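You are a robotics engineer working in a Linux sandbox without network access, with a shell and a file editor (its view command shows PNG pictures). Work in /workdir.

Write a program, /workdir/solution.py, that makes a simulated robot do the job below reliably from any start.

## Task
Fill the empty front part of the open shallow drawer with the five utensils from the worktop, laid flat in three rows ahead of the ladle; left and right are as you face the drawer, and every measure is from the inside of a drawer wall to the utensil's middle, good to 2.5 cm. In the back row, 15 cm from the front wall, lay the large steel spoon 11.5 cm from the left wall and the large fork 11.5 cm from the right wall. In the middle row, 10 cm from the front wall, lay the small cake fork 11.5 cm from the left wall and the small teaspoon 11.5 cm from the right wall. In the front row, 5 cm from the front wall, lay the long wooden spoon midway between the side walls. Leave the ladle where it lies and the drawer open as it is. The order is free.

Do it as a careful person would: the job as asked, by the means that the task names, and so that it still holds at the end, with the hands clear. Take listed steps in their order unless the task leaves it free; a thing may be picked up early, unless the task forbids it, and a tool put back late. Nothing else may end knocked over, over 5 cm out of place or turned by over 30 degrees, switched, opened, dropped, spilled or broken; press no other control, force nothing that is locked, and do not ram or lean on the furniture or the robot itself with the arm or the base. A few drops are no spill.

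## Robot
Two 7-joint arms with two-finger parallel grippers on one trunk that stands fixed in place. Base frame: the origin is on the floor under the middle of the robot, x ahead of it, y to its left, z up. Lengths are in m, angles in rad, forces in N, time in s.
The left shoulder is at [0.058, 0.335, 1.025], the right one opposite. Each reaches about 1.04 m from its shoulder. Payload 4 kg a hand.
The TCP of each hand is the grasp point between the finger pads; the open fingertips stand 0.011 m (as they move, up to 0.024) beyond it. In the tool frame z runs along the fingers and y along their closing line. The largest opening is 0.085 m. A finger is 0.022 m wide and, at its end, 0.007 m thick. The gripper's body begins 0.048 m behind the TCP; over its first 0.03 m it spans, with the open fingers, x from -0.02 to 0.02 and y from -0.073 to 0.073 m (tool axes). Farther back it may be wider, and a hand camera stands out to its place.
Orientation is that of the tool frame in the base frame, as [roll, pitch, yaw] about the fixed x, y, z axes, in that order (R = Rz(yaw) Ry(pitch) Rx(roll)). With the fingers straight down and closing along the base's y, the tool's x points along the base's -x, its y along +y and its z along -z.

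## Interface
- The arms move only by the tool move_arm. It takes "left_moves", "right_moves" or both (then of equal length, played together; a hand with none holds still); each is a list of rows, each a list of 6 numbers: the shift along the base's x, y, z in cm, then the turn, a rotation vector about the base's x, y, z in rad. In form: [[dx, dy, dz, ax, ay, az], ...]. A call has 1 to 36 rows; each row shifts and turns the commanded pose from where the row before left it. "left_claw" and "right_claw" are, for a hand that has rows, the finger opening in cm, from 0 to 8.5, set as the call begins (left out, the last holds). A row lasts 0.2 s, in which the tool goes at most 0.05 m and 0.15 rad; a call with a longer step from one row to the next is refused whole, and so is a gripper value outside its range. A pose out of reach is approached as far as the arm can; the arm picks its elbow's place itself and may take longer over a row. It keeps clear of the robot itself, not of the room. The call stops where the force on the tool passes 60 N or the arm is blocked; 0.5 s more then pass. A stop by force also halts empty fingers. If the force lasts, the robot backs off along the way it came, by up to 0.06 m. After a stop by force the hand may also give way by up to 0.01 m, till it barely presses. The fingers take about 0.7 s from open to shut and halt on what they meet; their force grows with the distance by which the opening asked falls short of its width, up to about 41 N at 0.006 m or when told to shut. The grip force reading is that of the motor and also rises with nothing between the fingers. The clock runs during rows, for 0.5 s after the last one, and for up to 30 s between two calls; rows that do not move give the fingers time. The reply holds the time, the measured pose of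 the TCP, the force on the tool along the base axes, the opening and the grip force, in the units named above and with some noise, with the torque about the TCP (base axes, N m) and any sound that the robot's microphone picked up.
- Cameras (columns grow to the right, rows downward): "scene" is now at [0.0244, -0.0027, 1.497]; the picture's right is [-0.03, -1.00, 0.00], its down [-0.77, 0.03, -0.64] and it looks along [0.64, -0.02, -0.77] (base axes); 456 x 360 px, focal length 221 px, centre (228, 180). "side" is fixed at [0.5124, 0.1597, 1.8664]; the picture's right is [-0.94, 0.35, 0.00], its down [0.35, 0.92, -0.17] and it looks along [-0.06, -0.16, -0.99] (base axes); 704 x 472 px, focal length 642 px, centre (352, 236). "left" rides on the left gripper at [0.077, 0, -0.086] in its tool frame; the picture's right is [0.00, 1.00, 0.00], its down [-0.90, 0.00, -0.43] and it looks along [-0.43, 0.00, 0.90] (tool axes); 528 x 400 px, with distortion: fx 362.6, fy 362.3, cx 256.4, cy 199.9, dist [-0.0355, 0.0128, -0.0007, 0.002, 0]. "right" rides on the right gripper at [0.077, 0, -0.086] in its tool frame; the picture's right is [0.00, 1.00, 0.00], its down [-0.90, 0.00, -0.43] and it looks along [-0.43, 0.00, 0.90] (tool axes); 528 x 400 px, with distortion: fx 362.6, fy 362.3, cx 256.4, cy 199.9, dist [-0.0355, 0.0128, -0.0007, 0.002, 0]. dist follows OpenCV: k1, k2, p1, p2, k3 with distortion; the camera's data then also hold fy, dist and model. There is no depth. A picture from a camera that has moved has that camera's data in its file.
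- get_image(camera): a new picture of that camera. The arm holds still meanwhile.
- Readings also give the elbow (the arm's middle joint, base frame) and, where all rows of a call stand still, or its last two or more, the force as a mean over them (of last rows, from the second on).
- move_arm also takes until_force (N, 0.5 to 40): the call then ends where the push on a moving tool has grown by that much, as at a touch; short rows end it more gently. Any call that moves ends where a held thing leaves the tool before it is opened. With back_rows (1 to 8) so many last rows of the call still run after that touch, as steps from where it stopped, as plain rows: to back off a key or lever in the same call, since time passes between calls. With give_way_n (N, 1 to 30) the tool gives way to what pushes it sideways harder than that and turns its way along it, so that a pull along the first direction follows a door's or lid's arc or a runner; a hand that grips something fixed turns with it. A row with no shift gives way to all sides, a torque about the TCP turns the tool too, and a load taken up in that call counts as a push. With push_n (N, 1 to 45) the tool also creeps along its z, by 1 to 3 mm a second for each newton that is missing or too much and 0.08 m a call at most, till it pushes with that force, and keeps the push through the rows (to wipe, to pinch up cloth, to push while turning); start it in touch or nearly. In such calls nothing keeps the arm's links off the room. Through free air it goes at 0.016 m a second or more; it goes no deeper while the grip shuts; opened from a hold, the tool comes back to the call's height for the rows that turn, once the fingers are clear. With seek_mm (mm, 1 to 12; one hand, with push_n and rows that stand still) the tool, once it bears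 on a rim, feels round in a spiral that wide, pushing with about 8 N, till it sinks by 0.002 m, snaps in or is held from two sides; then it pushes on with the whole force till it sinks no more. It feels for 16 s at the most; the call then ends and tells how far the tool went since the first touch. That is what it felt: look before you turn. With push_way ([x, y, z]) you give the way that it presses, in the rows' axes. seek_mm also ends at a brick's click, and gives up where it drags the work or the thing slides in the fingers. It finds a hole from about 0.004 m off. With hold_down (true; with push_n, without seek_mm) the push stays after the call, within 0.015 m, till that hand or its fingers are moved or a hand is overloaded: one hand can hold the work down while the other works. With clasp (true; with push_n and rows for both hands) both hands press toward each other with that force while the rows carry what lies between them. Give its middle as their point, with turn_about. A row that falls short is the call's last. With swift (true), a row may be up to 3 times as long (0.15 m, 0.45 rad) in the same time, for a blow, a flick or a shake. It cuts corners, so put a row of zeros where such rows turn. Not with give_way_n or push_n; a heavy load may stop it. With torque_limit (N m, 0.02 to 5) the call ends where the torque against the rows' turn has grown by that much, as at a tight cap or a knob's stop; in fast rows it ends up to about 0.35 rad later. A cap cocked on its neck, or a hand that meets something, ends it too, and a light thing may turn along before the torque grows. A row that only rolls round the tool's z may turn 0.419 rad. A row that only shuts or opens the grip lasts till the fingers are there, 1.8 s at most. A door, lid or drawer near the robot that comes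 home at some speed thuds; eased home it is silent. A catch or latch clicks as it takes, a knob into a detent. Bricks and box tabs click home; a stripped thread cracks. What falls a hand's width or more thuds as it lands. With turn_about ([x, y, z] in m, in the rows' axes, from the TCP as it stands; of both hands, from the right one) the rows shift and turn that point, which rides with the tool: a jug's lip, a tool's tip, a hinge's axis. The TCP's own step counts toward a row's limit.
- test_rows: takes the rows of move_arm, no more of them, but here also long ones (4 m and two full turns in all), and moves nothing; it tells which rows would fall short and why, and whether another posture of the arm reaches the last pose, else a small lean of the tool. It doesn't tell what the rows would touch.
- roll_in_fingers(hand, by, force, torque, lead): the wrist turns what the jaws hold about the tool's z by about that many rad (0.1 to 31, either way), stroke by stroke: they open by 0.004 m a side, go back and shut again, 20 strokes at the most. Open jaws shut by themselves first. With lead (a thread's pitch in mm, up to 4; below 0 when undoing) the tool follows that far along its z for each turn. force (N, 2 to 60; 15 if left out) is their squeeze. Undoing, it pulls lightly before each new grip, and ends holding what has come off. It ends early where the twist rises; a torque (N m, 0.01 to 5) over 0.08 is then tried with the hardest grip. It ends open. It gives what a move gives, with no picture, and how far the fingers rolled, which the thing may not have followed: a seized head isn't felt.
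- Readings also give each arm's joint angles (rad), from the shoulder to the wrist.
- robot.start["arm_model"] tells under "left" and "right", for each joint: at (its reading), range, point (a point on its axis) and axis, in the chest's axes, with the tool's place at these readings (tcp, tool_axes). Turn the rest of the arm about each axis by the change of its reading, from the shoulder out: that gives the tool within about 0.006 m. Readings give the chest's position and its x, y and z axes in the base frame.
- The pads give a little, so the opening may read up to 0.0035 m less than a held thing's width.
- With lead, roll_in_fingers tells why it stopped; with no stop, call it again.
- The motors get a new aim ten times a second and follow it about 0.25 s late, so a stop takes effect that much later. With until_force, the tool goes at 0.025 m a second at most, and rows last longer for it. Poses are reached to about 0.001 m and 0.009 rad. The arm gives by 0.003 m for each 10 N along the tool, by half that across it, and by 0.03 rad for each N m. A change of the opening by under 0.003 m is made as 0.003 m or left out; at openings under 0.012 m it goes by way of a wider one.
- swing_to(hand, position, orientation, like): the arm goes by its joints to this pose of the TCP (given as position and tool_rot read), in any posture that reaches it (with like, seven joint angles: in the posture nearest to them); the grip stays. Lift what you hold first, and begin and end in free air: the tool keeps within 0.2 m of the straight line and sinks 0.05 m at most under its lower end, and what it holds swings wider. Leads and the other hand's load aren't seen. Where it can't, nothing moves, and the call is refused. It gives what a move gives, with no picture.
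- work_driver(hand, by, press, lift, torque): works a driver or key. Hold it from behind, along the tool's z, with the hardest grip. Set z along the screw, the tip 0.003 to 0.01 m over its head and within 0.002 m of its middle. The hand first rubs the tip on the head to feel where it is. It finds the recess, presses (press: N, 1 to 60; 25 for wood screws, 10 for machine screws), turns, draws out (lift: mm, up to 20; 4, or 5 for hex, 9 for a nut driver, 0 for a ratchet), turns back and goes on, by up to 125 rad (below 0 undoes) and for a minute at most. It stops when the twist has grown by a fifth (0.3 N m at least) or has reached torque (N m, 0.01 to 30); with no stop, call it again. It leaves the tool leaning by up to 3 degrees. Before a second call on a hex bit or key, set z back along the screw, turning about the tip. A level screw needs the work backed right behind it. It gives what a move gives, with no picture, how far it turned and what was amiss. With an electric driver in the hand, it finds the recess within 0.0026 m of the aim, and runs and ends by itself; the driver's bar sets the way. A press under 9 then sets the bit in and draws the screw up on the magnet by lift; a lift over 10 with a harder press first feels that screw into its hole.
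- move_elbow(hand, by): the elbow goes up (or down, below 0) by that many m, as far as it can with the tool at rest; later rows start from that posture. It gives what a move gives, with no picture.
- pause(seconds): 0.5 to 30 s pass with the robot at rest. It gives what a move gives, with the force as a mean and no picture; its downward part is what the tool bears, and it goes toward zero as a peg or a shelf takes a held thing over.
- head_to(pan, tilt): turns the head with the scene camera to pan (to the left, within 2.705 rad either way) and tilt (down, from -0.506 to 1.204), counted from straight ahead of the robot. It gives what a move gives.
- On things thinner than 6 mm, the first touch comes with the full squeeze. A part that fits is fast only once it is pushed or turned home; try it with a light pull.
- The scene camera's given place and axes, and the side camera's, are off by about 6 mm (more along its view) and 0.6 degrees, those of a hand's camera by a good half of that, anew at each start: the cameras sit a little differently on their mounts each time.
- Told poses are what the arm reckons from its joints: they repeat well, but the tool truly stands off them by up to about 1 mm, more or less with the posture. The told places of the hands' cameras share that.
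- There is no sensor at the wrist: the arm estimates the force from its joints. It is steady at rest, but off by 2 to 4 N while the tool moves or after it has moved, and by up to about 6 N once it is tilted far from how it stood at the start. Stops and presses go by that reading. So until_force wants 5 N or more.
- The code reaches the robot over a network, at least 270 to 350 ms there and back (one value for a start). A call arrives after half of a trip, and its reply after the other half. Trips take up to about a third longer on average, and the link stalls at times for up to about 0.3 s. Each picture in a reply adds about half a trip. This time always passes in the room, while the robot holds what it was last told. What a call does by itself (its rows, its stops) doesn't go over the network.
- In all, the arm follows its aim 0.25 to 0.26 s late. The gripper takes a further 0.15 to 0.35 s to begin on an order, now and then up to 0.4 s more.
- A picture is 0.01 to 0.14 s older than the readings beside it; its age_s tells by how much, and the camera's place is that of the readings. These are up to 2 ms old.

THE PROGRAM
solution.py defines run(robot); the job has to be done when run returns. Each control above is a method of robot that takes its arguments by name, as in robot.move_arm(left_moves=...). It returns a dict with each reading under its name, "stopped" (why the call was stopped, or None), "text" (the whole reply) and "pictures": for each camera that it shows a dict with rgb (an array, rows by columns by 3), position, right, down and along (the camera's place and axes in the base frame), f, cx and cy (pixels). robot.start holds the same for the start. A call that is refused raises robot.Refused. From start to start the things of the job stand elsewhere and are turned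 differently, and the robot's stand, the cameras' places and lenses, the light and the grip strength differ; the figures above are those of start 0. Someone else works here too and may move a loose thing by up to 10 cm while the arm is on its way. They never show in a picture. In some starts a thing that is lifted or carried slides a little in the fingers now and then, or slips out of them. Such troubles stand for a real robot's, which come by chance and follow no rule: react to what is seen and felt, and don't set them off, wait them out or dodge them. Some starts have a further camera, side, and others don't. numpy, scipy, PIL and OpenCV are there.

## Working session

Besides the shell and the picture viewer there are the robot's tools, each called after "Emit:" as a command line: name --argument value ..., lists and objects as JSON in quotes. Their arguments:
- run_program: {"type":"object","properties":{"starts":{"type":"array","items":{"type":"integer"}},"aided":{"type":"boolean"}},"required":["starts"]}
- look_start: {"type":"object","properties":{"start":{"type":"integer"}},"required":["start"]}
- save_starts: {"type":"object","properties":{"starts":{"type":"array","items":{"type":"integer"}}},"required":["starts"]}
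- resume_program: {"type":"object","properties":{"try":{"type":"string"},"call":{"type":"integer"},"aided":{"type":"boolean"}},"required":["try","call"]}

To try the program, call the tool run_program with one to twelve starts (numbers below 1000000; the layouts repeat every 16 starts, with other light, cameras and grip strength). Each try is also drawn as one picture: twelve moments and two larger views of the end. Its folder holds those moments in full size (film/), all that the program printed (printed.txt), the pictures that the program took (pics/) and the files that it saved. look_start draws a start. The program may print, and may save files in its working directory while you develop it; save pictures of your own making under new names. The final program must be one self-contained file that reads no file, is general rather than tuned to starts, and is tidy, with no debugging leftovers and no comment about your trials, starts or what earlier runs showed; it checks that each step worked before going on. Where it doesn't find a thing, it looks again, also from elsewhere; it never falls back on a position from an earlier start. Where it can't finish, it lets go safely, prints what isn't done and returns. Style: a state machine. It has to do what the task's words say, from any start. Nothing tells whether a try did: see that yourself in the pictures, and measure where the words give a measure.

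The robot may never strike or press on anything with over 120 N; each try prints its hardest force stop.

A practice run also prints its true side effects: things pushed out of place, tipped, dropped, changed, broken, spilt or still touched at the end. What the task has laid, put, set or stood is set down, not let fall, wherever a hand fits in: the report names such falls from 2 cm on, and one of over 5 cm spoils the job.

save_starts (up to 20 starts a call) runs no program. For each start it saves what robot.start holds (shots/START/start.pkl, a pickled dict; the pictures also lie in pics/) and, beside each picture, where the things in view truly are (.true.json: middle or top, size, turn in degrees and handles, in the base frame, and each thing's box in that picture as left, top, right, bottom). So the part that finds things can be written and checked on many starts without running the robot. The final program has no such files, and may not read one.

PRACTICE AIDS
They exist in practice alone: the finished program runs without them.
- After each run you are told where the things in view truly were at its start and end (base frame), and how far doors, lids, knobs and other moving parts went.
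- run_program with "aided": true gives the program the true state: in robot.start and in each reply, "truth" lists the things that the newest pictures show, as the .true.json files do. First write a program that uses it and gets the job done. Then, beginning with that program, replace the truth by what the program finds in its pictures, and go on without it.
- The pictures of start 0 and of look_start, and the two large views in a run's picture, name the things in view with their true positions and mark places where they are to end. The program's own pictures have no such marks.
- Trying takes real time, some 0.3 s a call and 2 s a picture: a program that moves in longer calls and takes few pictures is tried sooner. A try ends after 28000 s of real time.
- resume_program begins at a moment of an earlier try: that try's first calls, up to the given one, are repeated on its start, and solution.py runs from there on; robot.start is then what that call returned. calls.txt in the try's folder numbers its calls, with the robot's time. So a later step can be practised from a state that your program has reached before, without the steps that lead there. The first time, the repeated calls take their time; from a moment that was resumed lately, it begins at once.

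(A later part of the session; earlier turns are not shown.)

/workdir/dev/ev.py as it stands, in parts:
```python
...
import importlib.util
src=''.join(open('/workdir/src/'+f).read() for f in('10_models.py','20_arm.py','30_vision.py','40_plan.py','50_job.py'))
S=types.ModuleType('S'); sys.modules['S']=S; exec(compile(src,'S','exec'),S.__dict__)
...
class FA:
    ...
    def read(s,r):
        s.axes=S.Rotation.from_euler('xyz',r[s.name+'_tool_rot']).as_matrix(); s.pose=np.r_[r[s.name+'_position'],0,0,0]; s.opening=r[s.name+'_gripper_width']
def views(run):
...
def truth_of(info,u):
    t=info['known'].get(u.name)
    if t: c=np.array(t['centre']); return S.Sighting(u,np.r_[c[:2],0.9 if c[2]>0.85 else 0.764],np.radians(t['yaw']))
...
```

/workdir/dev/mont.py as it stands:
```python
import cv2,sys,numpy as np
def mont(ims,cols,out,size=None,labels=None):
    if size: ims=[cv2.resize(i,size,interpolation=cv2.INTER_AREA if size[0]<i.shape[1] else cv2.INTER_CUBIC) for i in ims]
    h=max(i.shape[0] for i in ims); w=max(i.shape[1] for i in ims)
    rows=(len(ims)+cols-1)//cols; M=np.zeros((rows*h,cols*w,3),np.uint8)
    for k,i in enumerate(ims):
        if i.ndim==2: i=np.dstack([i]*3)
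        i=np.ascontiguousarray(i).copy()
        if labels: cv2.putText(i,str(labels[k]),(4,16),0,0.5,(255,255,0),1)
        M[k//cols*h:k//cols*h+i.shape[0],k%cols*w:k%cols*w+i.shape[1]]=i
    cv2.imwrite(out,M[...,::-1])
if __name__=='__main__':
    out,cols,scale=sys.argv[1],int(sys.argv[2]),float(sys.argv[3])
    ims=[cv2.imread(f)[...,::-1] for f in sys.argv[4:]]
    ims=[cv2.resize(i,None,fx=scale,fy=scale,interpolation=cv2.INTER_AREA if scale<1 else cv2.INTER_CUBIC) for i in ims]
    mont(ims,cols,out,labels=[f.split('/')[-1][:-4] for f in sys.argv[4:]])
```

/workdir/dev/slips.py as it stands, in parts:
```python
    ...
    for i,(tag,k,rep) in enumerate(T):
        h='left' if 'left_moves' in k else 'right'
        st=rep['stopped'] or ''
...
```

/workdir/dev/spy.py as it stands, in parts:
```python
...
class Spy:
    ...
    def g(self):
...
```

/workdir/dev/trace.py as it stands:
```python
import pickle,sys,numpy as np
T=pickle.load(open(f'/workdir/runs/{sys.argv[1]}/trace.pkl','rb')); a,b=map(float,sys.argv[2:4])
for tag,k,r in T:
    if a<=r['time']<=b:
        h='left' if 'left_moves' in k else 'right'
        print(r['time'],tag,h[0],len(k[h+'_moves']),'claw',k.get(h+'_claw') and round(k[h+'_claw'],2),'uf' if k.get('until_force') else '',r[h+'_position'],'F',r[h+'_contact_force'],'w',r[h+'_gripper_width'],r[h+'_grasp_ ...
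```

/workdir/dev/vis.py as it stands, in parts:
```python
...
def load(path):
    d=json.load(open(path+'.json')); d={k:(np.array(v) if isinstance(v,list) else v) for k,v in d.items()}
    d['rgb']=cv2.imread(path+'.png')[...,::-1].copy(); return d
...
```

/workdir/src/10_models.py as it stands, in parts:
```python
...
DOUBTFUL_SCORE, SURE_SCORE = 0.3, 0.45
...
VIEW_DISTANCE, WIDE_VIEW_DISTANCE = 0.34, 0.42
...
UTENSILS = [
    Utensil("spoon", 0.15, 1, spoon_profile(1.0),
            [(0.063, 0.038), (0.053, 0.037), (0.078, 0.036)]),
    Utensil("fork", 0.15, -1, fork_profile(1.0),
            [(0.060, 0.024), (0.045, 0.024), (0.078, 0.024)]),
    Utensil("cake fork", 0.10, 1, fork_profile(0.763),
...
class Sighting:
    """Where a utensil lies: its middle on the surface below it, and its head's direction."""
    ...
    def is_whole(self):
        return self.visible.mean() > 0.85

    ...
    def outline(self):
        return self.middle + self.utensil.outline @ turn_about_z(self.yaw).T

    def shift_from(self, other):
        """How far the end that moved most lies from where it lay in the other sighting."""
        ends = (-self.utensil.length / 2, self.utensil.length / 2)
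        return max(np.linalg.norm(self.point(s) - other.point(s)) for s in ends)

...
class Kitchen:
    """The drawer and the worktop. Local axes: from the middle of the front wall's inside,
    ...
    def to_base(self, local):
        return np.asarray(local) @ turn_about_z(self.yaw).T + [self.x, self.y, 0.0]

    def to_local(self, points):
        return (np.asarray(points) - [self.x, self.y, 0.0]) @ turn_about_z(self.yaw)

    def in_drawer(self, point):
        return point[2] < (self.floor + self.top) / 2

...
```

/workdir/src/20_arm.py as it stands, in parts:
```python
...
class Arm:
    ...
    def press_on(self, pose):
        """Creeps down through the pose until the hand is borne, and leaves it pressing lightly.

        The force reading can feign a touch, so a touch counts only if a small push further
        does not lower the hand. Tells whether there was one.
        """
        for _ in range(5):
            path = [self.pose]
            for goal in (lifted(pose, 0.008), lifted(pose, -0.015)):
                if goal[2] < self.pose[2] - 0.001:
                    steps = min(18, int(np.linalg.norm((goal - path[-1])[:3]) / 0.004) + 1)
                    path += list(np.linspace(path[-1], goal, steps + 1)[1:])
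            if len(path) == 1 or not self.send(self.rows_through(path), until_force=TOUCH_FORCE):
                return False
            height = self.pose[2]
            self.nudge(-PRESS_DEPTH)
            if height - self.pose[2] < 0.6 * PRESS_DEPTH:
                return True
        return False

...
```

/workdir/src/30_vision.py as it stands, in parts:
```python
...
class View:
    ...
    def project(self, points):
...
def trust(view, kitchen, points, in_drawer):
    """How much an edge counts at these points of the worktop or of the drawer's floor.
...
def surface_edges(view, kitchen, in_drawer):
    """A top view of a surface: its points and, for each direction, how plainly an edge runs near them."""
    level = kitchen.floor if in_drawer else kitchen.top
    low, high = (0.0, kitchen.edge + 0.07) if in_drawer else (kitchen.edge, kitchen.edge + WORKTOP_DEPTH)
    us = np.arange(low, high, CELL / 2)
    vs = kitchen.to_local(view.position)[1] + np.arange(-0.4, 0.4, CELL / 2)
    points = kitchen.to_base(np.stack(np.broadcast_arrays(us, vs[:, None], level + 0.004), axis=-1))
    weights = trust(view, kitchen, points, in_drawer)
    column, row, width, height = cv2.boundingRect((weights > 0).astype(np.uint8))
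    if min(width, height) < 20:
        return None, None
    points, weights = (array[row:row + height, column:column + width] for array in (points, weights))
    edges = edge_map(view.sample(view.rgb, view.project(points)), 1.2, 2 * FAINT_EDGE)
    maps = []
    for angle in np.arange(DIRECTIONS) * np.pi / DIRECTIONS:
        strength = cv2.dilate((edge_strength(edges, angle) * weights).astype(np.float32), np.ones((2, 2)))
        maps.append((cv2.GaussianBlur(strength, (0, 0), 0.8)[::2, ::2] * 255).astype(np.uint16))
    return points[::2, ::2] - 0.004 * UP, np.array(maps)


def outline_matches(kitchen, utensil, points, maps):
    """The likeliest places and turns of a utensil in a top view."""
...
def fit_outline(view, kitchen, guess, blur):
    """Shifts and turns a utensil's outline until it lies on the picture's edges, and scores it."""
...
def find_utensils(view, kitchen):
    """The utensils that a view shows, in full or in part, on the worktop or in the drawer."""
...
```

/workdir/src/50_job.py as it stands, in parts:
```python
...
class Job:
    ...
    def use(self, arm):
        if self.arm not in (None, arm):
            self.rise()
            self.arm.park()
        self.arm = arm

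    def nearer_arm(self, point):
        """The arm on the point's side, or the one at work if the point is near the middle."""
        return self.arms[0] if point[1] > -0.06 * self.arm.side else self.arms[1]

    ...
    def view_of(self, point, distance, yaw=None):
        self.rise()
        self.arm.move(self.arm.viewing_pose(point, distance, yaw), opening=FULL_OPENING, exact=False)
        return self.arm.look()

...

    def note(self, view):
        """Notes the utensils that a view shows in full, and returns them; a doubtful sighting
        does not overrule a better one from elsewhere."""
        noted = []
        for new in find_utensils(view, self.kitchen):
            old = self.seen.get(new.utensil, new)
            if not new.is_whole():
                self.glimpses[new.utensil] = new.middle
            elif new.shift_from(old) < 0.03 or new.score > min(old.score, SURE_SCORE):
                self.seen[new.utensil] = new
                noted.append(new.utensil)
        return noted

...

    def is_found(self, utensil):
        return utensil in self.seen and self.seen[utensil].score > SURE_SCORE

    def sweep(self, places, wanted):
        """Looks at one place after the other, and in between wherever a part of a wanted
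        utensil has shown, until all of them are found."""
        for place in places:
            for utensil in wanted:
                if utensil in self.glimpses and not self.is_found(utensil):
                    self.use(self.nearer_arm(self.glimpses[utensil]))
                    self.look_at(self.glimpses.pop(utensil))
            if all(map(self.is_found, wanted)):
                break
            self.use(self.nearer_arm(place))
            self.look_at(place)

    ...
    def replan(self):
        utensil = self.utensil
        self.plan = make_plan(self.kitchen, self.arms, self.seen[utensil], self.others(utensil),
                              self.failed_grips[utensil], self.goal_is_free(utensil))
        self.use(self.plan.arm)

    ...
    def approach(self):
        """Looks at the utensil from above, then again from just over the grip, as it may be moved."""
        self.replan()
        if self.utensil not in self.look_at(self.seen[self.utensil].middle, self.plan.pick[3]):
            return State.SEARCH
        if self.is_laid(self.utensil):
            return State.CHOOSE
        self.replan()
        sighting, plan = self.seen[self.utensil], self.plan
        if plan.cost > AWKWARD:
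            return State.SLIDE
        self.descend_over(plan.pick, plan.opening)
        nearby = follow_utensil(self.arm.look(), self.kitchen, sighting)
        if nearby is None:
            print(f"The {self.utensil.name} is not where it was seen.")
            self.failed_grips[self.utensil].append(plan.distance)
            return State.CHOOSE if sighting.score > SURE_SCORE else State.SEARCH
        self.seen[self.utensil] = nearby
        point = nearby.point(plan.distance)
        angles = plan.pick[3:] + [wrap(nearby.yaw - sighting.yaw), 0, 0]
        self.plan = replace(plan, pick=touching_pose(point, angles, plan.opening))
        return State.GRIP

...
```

View /tmp/m.png

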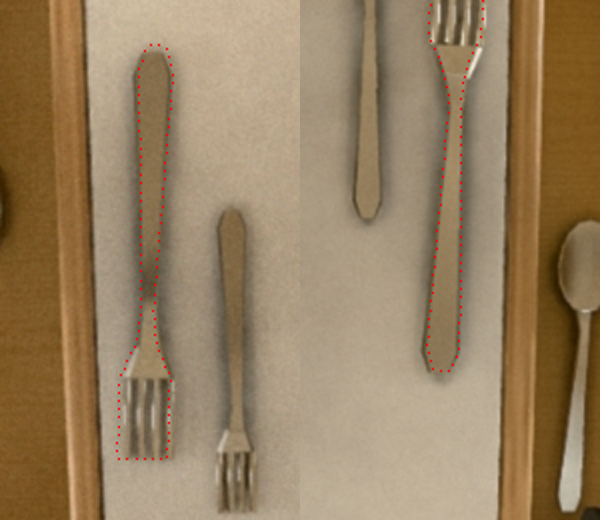

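```bash
cd /workdir; python3 - <<'E'
import sys; sys.path.insert(0,'/workdir/dev')
from ev import *
V=views('020_start6'); u=S.UTENSILS[4]
for i,tag,cam,v,info in V[49:100]:
    K=S.Kitchen(**info['kitchen']); t=S.Sighting(u,np.array([0.432,-0.091,K.floor]),np.radians(-79))
    if (S.trust(v,K,t.outline(),True)>0).mean()<0.55: continue
    f=S.fit_outline(v,K,t,1.0); pts,maps=S.surface_edges(v,K,True)
    G=[S.fit_outline(v,K,g,1.0) for g in S.outline_matches(K,u,pts,maps)]
    print(i,K.to_local(v.position).round(2),'true',round(f.score,2),round(f.visible.mean(),2),round(f.shift_from(t),3),[(round(g.score,2),round(g.shift_from(t),3)) for g in G])
E
```

```text
49 [ 0.11 -0.04  1.19] true 0.47 0.85 0.004 [(np.float64(0.15), np.float64(0.344)), (np.float64(0.19), np.float64(0.318)), (np.float64(0.27), np.float64(0.361)), (np.float64(0.14), np.float64(0.21))]
50 [ 0.11 -0.11  1.11] true 0.37 0.65 0.004 [(np.float64(0.19), np.float64(0.213)), (np.float64(0.14), np.float64(0.198)), (np.float64(0.04), np.float64(0.366)), (np.float64(0.27), np.float64(0.228))]
60 [ 0.11 -0.08  1.11] true 0.51 0.66 0.004 [(np.float64(0.18), np.float64(0.212)), (np.float64(0.13), np.float64(0.213)), (np.float64(0.16), np.float64(0.386)), (np.float64(0.08), np.float64(0.203))]
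70 [ 0.11 -0.09  1.11] true 0.46 0.58 0.004 [(np.float64(0.35), np.float64(0.24)), (np.float64(0.14), np.float64(0.361)), (np.float64(0.15), np.float64(0.211)), (np.float64(0.15), np.float64(0.388))]
72 [ 0.15 -0.1   1.11] true 0.54 0.63 0.003 [(np.float64(0.25), np.float64(0.335)), (np.float64(0.24), np.float64(0.342)), (np.float64(0.13), np.float64(0.114)), (np.float64(0.08), np.float64(0.367))]
73 [ 0.11 -0.14  1.11] true 0.37 0.58 0.004 [(np.float64(0.26), np.float64(0.365)), (np.float64(0.52), np.float64(0.349)), (np.float64(0.45), np.float64(0.153)), (np.float64(0.21), np.float64(0.117))]
74 [ 0.11 -0.01  1.11] true 0.56 0.67 0.006 [(np.float64(0.28), np.float64(0.334)), (np.float64(0.17), np.float64(0.312)), (np.float64(0.28), np.float64(0.337)), (np.float64(0.17), np.float64(0.391))]
```

```bash
cd /workdir; python3 dev/trace.py 015_start21 188 193 50 | cut -c1-150; python3 dev/trace.py 020_start16 0 1000 50 | grep -B1 -A1 "set_down.*held" | cut -c1-150;  python3 dev/trace.py 013_start22 138 144 50 | cut -c1-150; python3 dev/trace.py 013_start16 90 96 50 | cut -c1-150
```

```text
188.3 carry:cake fork r 17 claw None  [0.3553, 0.0159, 0.818] F [-0.2, 0.6, 1.2] w 0.0184 40.0 
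191.1 set_down:cake fork r 12 claw None uf [0.3562, 0.0155, 0.7907] F [0.1, 0.3, 2.6] w 0.0 30.8 stopped in row 9 (right hand): the held thing left
192.3 recover:cake fork r 7 claw None  [0.3564, 0.0152, 0.823] F [0.0, -0.3, -0.6] w 0.0 29.6 stopped in row 2 (right hand): the held thing left
138.3 carry:cake fork r 17 claw None  [0.3113, 0.0158, 0.8183] F [0.5, 0.3, 0.5] w 0.0184 24.8 
141.6 set_down:cake fork r 12 claw None uf [0.3112, 0.0151, 0.7906] F [1.5, 0.2, 0.9] w 0.0 20.0 stopped in row 9 (right hand): the held thing left
144.0 recover:cake fork r 7 claw None  [0.312, 0.015, 0.9812] F [-0.3, 0.9, 0.2] w 0.0 20.0 
90.7 carry:fork l 15 claw None  [0.4037, -0.1704, 0.8196] F [-1.2, 0.2, 1.0] w 0.0242 38.7 
94.1 set_down:fork l 12 claw None uf [0.4079, -0.1707, 0.791] F [-0.7, 0.8, 1.0] w 0.0 31.2 stopped in row 9 (left hand): the held thing left 
```

```bash
cd /workdir; python3 - <<'E'
def sub(path,a,b):
    s=open(path).read(); assert s.count(a)==1,(path,a,s.count(a)); open(path,'w').write(s.replace(a,b))
M,A,V,P,J=['src/'+f for f in('10_models.py','20_arm.py','30_vision.py','40_plan.py','50_job.py')]
sub(V,'''    points, weights = (array[row''','''    weights = np.ceil(weights) if in_drawer else weights
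    points, weights = (array[row''')
s=open(J).read()
a=s.index("    def note(self, view):"); b=s.index("    def is_found")
s=s[:a]+'''    def note(self, view, expected=None):
        """Notes the utensils that a view shows in full, or for the most part where they were
        expected, and returns them. A doubtful sighting does not overrule a better one."""
        noted = []
        for new in find_utensils(view, self.kitchen):
            old = self.seen.get(new.utensil, new)
            confirms = (expected is not None and new.utensil is expected.utensil
                        and new.visible.mean() > 0.6 and new.shift_from(expected) < 0.03)
            if new.utensil in noted or not (new.is_whole() or confirms):
                self.glimpses[new.utensil] = new
            elif new.shift_from(old) < 0.03 or new.score > min(old.score, SURE_SCORE):
                self.seen[new.utensil] = new
                noted.append(new.utensil)
        return noted

    def look_at(self, point, yaw=None, expected=None):
        """Looks from above; in the drawer, from where the walls and the worktop hide least."""
        u, v, z = self.kitchen.to_local(point)
        if self.kitchen.in_drawer(point):
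            point = self.kitchen.to_base([np.clip(u, 0.06, 0.13), v, z])
        return self.note(self.view_of(point, VIEW_DISTANCE, yaw), expected)

'''+s[b:]
open(J,'w').write(s)
sub(J,'''                    self.use(self.nearer_arm(self.glimpses[utensil]))
                    self.look_at(self.glimpses.pop(utensil))
''','''                    glimpse = self.glimpses.pop(utensil)
                    self.use(self.nearer_arm(glimpse.middle))
                    self.look_at(glimpse.middle, expected=glimpse)
''')
sub(J,'''        self.replan()
        if self.utensil not in self.look_at(self.seen[self.utensil].middle, self.plan.pick[3]):
''','''        self.replan()
        expected = self.seen[self.utensil]
        if self.utensil not in self.look_at(expected.middle, self.plan.pick[3], expected):
''')
E
python3 - <<'E'
import sys; sys.path.insert(0,'/workdir/dev')
from ev import *
V=views('020_start6')
for i in (49,50,60,70,72,73,74):
    _,tag,cam,v,info=V[i]; K=S.Kitchen(**info['kitchen']); print(i,[(round(float(s.score),2),round(float(s.visible.mean()),2),K.to_local(s.middle).round(3)[:2].tolist()) for s in S.find_utensils(v,K) if not s.utensil.steel])
E
sh dev/build.sh chaos 0.5
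```

```text
49 []
50 [(0.37, 0.65, [0.228, -0.037])]
60 [(0.51, 0.66, [0.228, -0.037])]
70 [(0.46, 0.58, [0.229, -0.036])]
72 [(0.54, 0.63, [0.229, -0.038])]
73 [(0.37, 0.57, [0.229, -0.037])]
74 []
```

Emit:
run_program --starts '[6,11,1,4,18]' --aided true

```text
start 6: the program ran to its end; ended at 381 s after 180 calls; force stops 0; side effects: teaspoon tipped; picture: runs/021_start6/film.png
truly, at the start (base frame, m): spoon middle [0.498, 0.2, 0.905], turned -90.0 degrees; pan unit drawer top [0.443, -0.049, 0.764], turned -90.0 degrees; fork middle [0.56, 0.134, 0.905], turned -90.0 degrees; cake fork middle [0.48, -0.122, 0.905], turned -90.0 degrees; teaspoon middle [0.579, -0.114, 0.905], turned -90.0 degrees; wooden spoon middle [0.63, 0.002, 0.908], turned -90.0 degrees; utensil drawer middle [0.4, -0.049, 0.784], slid to 0.26 (shut 0.0, open 0.384); dishwasher power button middle [0.444, -0.353, 0.818], slid to -0.0 (shut 0.0, open 0.004)
truly, at the end (base frame, m): spoon middle [0.358, 0.06, 0.769], turned -91.0 degrees; pan unit drawer top [0.442, -0.049, 0.764], turned -90.0 degrees; fork middle [0.356, -0.162, 0.769], turned -91.0 degrees; cake fork middle [0.308, 0.058, 0.769], turned -91.0 degrees; teaspoon middle [0.305, -0.165, 0.768], turned -91.0 degrees; wooden spoon middle [0.26, -0.05, 0.772], turned -91.0 degrees; dishwasher dial middle [0.435, -0.452, 0.818], turned to 0.0 degrees (shut 0.0, open 120.0); cooker oven dial middle [0.072, 0.532, 0.842], turned to -0.0 degrees (shut 0.0, open 260.0); cooker front right knob middle [-0.043, 0.532, 0.842], turned to 180.0 degrees (shut 180.0, open 0.0)
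truly, parts that move: utensil drawer slides from 0 (shut) to 384 (open) mm: 260 at the start, 260 to 260.6 on the way, 260.6 at the end; dishwasher power button slides from 0 (shut) to 4 (open) mm: -0 at the start, -0 to -0 on the way, -0 at the end; cooker oven dial turns from 0 (shut) to 260 (open) degrees: -0 at the start, -0 to -0 on the way, -0 at the end; cooker front right knob turns from 180 (shut) to 0 (open) degrees: 180 at the start, 180 to 180 on the way, 180 at the end; dishwasher dial turns from 0 (shut) to 120 (open) degrees: 0 at the start, 0 to 0 on the way, 0 at the end; foil drawer slides from 0 (shut) to 384 (open) mm: 0 at the start, 0 to 0 on the way, 0 at the end
All five utensils are laid.

start 11: the program ran to its end; ended at 1059 s after 456 calls; force stops 0; side effects: cake fork was dropped, not set down; cake fork was let fall 16 cm into its place; picture: runs/021_start11/film.png
truly, at the start (base frame, m): spoon middle [0.533, 0.105, 0.905], turned -90.0 degrees; pan unit drawer top [0.493, 0.001, 0.764], turned -90.0 degrees; fork middle [0.634, 0.12, 0.905], turned -90.0 degrees; cake fork middle [0.55, -0.12, 0.905], turned -90.0 degrees; teaspoon middle [0.63, -0.121, 0.905], turned -90.0 degrees; wooden spoon middle [0.684, -0.072, 0.908], turned -90.0 degrees; dishwasher power button middle [0.494, -0.303, 0.818], slid to -0.0 (shut 0.0, open 0.004); dishwasher dial middle [0.485, -0.402, 0.818], turned to 0.0 degrees (shut 0.0, open 120.0); ladle middle [0.493, 0.037, 0.801], turned -90.0 degrees; utensil drawer middle [0.45, 0.001, 0.784], slid to 0.26 (shut 0.0, open 0.384)
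truly, at the end (base frame, m): spoon middle [0.412, 0.115, 0.769], turned -90.0 degrees; pan unit drawer top [0.497, 0.001, 0.764], turned -90.0 degrees; fork middle [0.412, -0.114, 0.768], turned -91.0 degrees; cake fork middle [0.337, -0.013, 0.768], turned -88.0 degrees; teaspoon middle [0.366, -0.114, 0.769], turned -92.0 degrees; wooden spoon middle [0.311, 0.0, 0.772], turned -90.0 degrees; dishwasher dial middle [0.485, -0.402, 0.818], turned to 0.0 degrees (shut 0.0, open 120.0); cooker front right knob middle [0.007, 0.582, 0.842], turned to 180.0 degrees (shut 180.0, open 0.0)
truly, parts that move: dishwasher power button slides from 0 (shut) to 4 (open) mm: -0 at the start, -0 to -0 on the way, -0 at the end; dishwasher dial turns from 0 (shut) to 120 (open) degrees: 0 at the start, 0 to 0 on the way, 0 at the end; utensil drawer slides from 0 (shut) to 384 (open) mm: 260 at the start, 255.7 to 260 on the way, 255.7 at the end; cooker oven dial turns from 0 (shut) to 260 (open) degrees: -0 at the start, -0 to -0 on the way, -0 at the end; cooker front right knob turns from 180 (shut) to 0 (open) degrees: 180 at the start, 180 to 180 on the way, 180 at the end; foil drawer slides from 0 (shut) to 384 (open) mm: 0 at the start, 0 to 0 on the way, 0 at the end; kettle lid turns from 0 (shut) to 82 (open) degrees: -0 at the start, -0 to -0 on the way, -0 at the end
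Not laid in place: cake fork

start 1: the program ran to its end; ended at 804 s after 343 calls; force stops 0; side effects: teaspoon tipped; cake fork was dropped, not set down; cake fork was let fall 17 cm into its place; picture: runs/021_start1/film.png
truly, at the start (base frame, m): spoon middle [0.616, 0.179, 0.905], turned -90.0 degrees; pan unit drawer top [0.543, -0.049, 0.764], turned -90.0 degrees; fork middle [0.685, 0.15, 0.905], turned -90.0 degrees; cake fork middle [0.6, -0.17, 0.905], turned -90.0 degrees; teaspoon middle [0.7, -0.11, 0.905], turned -90.0 degrees; wooden spoon middle [0.756, -0.08, 0.908], turned -90.0 degrees; utensil drawer middle [0.5, -0.049, 0.784], slid to 0.26 (shut 0.0, open 0.384); dishwasher power button middle [0.544, -0.353, 0.818], slid to -0.0 (shut 0.0, open 0.004); ladle middle [0.543, -0.114, 0.801], turned -90.0 degrees; dishwasher dial middle [0.535, -0.452, 0.818], turned to 0.0 degrees (shut 0.0, open 120.0)
truly, at the end (base frame, m): spoon middle [0.46, 0.062, 0.769], turned -93.0 degrees; pan unit drawer top [0.547, -0.049, 0.764], turned -90.0 degrees; fork middle [0.458, -0.161, 0.769], turned -92.0 degrees; cake fork middle [0.522, -0.059, 0.768], turned -82.0 degrees; teaspoon middle [0.41, -0.161, 0.768], turned -92.0 degrees; wooden spoon middle [0.363, -0.047, 0.772], turned -90.0 degrees; cooker oven dial middle [0.172, 0.532, 0.842], turned to -0.0 degrees (shut 0.0, open 260.0); dishwasher dial middle [0.535, -0.452, 0.818], turned to 0.0 degrees (shut 0.0, open 120.0)
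truly, parts that move: utensil drawer slides from 0 (shut) to 384 (open) mm: 260 at the start, 256.1 to 260 on the way, 256.1 at the end; dishwasher power button slides from 0 (shut) to 4 (open) mm: -0 at the start, -0 to -0 on the way, -0 at the end; dishwasher dial turns from 0 (shut) to 120 (open) degrees: 0 at the start, 0 to 0 on the way, 0 at the end; cooker oven dial turns from 0 (shut) to 260 (open) degrees: -0 at the start, -0 to -0 on the way, -0 at the end; foil drawer slides from 0 (shut) to 384 (open) mm: 0 at the start, 0 to 0 on the way, 0 at the end; kettle lid turns from 0 (shut) to 82 (open) degrees: -0 at the start, -0 to -0 on the way, -0 at the end
CARRY: the utensil slipped out of the fingers
CARRY: the utensil slipped out of the fingers
Not laid in place: cake fork

start 4: the program ran to its end; ended at 1291 s after 586 calls; force stops 0; side effects: none; picture: runs/021_start4/film.png
truly, at the start (base frame, m): spoon middle [0.598, 0.138, 0.905], turned -90.0 degrees; pan unit drawer top [0.543, 0.001, 0.764], turned -90.0 degrees; fork middle [0.687, 0.205, 0.905], turned -90.0 degrees; cake fork middle [0.592, -0.069, 0.905], turned -90.0 degrees; teaspoon middle [0.694, -0.075, 0.905], turned -90.0 degrees; wooden spoon middle [0.749, 0.066, 0.908], turned -90.0 degrees; ladle middle [0.543, -0.092, 0.801], turned -90.0 degrees; dishwasher power button middle [0.544, -0.303, 0.818], slid to -0.0 (shut 0.0, open 0.004); utensil drawer middle [0.5, 0.001, 0.784], slid to 0.26 (shut 0.0, open 0.384); dishwasher dial middle [0.535, -0.402, 0.818], turned to 0.0 degrees (shut 0.0, open 120.0)
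truly, at the end (base frame, m): spoon middle [0.434, 0.132, 0.768], turned -44.0 degrees; pan unit drawer top [0.584, 0.001, 0.764], turned -90.0 degrees; fork middle [0.495, -0.116, 0.769], turned -91.0 degrees; cake fork middle [0.446, 0.113, 0.776], turned -91.0 degrees; teaspoon middle [0.446, -0.115, 0.769], turned -87.0 degrees; wooden spoon middle [0.385, 0.002, 0.772], turned -91.0 degrees; cooker oven dial middle [0.172, 0.582, 0.842], turned to -0.0 degrees (shut 0.0, open 260.0); dishwasher dial middle [0.535, -0.402, 0.818], turned to 0.0 degrees (shut 0.0, open 120.0); coffee filter basket middle [0.379, 0.877, 1.12], turned -130.0 degrees; coffee jug middle [0.378, 0.87, 1.008], turned 60.0 degrees
truly, parts that move: dishwasher power button slides from 0 (shut) to 4 (open) mm: -0 at the start, -0 to -0 on the way, -0 at the end; utensil drawer slides from 0 (shut) to 384 (open) mm: 260 at the start, 219.3 to 260 on the way, 219.3 at the end; dishwasher dial turns from 0 (shut) to 120 (open) degrees: 0 at the start, 0 to 0 on the way, 0 at the end; cooker oven dial turns from 0 (shut) to 260 (open) degrees: -0 at the start, -0 to -0 on the way, -0 at the end; foil drawer slides from 0 (shut) to 384 (open) mm: 0 at the start, 0 to 0 on the way, 0 at the end
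The grip on the spoon failed.
The grip on the cake fork failed.
CARRY: the utensil slipped out of the fingers
SET_DOWN: the utensil slipped out of the fingers
CARRY: the utensil slipped out of the fingers
SET_DOWN: the utensil slipped out of the fingers
The grip on the spoon failed.
The grip on the spoon failed.
The grip on the spoon failed.
The grip on the spoon failed.
The grip on the spoon failed.
The grip on the spoon failed.
The grip on the spoon failed.
CARRY: the utensil slipped out of the fingers
Not laid in place: spoon

start 18: the program ran to its end; ended at 345 s after 162 calls; force stops 0; side effects: none; picture: runs/021_start18/film.png
truly, at the start (base frame, m): spoon middle [0.555, 0.256, 0.905], turned -90.0 degrees; pan unit drawer top [0.493, 0.001, 0.764], turned -90.0 degrees; fork middle [0.653, 0.213, 0.905], turned -90.0 degrees; cake fork middle [0.559, -0.037, 0.905], turned -90.0 degrees; teaspoon middle [0.648, -0.063, 0.905], turned -90.0 degrees; wooden spoon middle [0.716, 0.066, 0.908], turned -90.0 degrees; utensil drawer middle [0.45, 0.001, 0.784], slid to 0.26 (shut 0.0, open 0.384); dishwasher power button middle [0.494, -0.303, 0.818], slid to -0.0 (shut 0.0, open 0.004); dishwasher dial middle [0.485, -0.402, 0.818], turned to 0.0 degrees (shut 0.0, open 120.0)
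truly, at the end (base frame, m): spoon middle [0.41, 0.112, 0.769], turned -92.0 degrees; pan unit drawer top [0.494, 0.001, 0.764], turned -90.0 degrees; fork middle [0.409, -0.112, 0.769], turned -91.0 degrees; cake fork middle [0.36, 0.11, 0.769], turned -91.0 degrees; teaspoon middle [0.358, -0.113, 0.769], turned -91.0 degrees; wooden spoon middle [0.308, 0.001, 0.772], turned -90.0 degrees; cooker oven dial middle [0.122, 0.582, 0.842], turned to -0.0 degrees (shut 0.0, open 260.0); dishwasher dial middle [0.485, -0.402, 0.818], turned to 0.0 degrees (shut 0.0, open 120.0); coffee jug middle [0.328, 0.87, 1.008], turned 60.0 degrees; cooker front right knob middle [0.007, 0.582, 0.842], turned to 180.0 degrees (shut 180.0, open 0.0)
truly, parts that move: utensil drawer slides from 0 (shut) to 384 (open) mm: 260 at the start, 259.3 to 260 on the way, 259.3 at the end; dishwasher power button slides from 0 (shut) to 4 (open) mm: -0 at the start, -0 to -0 on the way, -0 at the end; dishwasher dial turns from 0 (shut) to 120 (open) degrees: 0 at the start, 0 to 0 on the way, 0 at the end; cooker oven dial turns from 0 (shut) to 260 (open) degrees: -0 at the start, -0 to -0 on the way, -0 at the end; cooker front right knob turns from 180 (shut) to 0 (open) degrees: 180 at the start, 180 to 180 on the way, 180 at the end; foil drawer slides from 0 (shut) to 384 (open) mm: 0 at the start, 0 to 0 on the way, 0 at the end
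All five utensils are laid.
```

```bash
cd /workdir; python3 dev/summ.py 021
```

```text
021_start1 
  DROP .212 -0.056  .956: R spoo(276,43,-94) ok spoo ok fork slip R cake? S cake? 
  DROP .1   -0.044  .879: R teas(113,5,-51) t175 SLIDE ok teas S cake? SLIDE ok fork slip R wood? S wood(278,-118,-90) ok wood S cake? S cake?
021_start11 
  DROP .229 -0.063  .962: R spoo(267,37,-93) ok spoo 
  DROP .1   -0.06   .954: R fork(133,15,-35) t177 S fork(137,13,-35) t177 ok fork 
  DROP .1   -0.047  .856: R cake? S cake(419,-32,88) t135 S cake? S fork(148,-114,-90) t177 
  DROP .138 -0.044  .963: R teas(165,-24,-80) t4 SLIDE SLIDE slip ok teas SLIDE ok spoo ok wood ok fork S cake(81,-14,-89) t135 S cake(77,-14,-89) t135 S cake(80,-13,-89) t135 S cake(80,-14,-89) t135 S cake(77,-14,-89) t135 S cake(80,-13,-90) t135 S cake(81,-14,-90) t135 S cake(77,-14,-88) t135 S cake(80,-15,-90) t135 S cake(77,-13,-88) t135 ok wood
021_start18 ok spoo ok fork 
  DROP .1   -0.047  .858: R cake(107,-2,-68) ok cake ok teas ok wood ok wood
021_start4 
  DROP .146 -0.063  .96 : R spoo(121,-1,-65) t177 MISS spoo SLIDE ok spoo ok fork 
  DROP .156 -0.047  .962: R cake(145,2,-110) t5 SLIDE MISS cake SLIDE stage cake slip R cake(108,0,-124) S cake(109,2,-125) stage cake ok cake ok spoo ok fork slip R cake(102,113,-89) 
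  DROP .1   -0.044  .852: R teas? S teas(42,9,-118) SLIDE ok teas slip R wood? S wood(423,66,-90) slip R wood? S wood(261,124,-90) 
  DROP0.135 .015 .846: R wood(114,46,-81) t6 ok wood SLIDE SLIDE MISS spoo MISS spoo MISS spoo SLIDE MISS spoo MISS spoo SLIDE MISS spoo MISS spoo ok cake ok wood SLIDE SLIDE slip R cake(78,116,-87) t7 ok cake
021_start6 ok spoo ok fork ok cake 
  DROP .208 -0.044  .96 : R teas? S teas(298,-21,-110) t175 ok teas ok wood 
  DROP0.135 .015 .959: R wood(99,45,-121) t2 ok wood
```

```bash
cd /workdir; python3 - <<'E'
import sys; sys.path.insert(0,'/workdir/dev')
from ev import *
from mont import mont
V=views('021_start1'); u=S.UTENSILS[2]; ims=[]; n=0
for i,tag,cam,v,info in V:
    if not tag.startswith(('recover:cake','search:cake')): continue
    K=S.Kitchen(**info['kitchen']); t=truth_of(info,u); t=S.replace(t,middle=np.r_[t.middle[:2],K.floor])
    if K.to_local(t.middle)[0]>0.26 or (S.trust(v,K,t.outline(),True)>0).mean()<0.5: continue
    f=S.fit_outline(v,K,t,1.0); n+=1
    print(i,K.to_local(v.position).round(2),K.to_local(t.middle).round(3),'true',round(f.score,2),round(f.visible.mean(),2),round(f.shift_from(t),3))
    c=v.project(t.middle).astype(int); x0=max(c[0]-75,0); y0=max(c[1]-100,0); ims.append(v.rgb[y0:y0+200,x0:x0+150])
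    if n==4: break
mont(ims,4,'/tmp/m.png',size=(225,300))
for run in ('021_start4','020_start9'):
    T=pickle.load(open(f'runs/{run}/trace.pkl','rb'))
    print(run,[(r[('left' if 'left_moves' in k else 'right')+'_contact_force']) for tag,k,r in T if tag.startswith('slide') and len(k.get('left_moves') or k.get('right_moves'))==12 and not k.get('until_force')][:8])
E
grep -E "recover|inspect" runs/021_start4/notes.txt | awk '{print $1, $(NF-5), $NF}' | tr '\n' ' '
```

```text
17 [ 0.11 -0.04  1.18] [ 0.21  -0.008  0.762] true 0.27 1.0 0.006
18 [0.11 0.01 1.1 ] [ 0.212 -0.008  0.762] true 0.16 1.0 0.006
19 [0.13 0.   1.1 ] [ 0.212 -0.008  0.762] true 0.17 1.0 0.006
20 [ 0.11 -0.11  1.1 ] [ 0.212 -0.008  0.762] true 0.2 0.83 0.004
021_start4 [[-0.9, -1.9, 4.7], [-0.5, -1.7, -0.1], [-1.0, 0.4, 3.4], [-2.5, 0.4, 5.4], [2.0, 0.0, 3.9], [-0.1, -2.5, 2.4], [-0.6, 1.8, 3.9], [0.0, -1.1, 3.1]]
020_start9 [[1.9, -0.3, 5.6], [-2.6, -1.6, 7.4], [1.0, 1.0, 5.2]]
114.6 [0.3057, 0.2221] 276.7 [0.3204, 0.2074] 381.3 [0.3224, 0.2051] 529.8 [0.3234, 0.2048] 562.0 [0.3244, 0.2034] 669.2 [0.3237, 0.2044] 714.3 [0.3237, 0.2044] 744.7 [0.3237, 0.2044] 1143.9 [0.3427, 0.1854] 1242.2 [0.3461, 0.1821] 1283.2 [0.3474, 0.1808] 
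```

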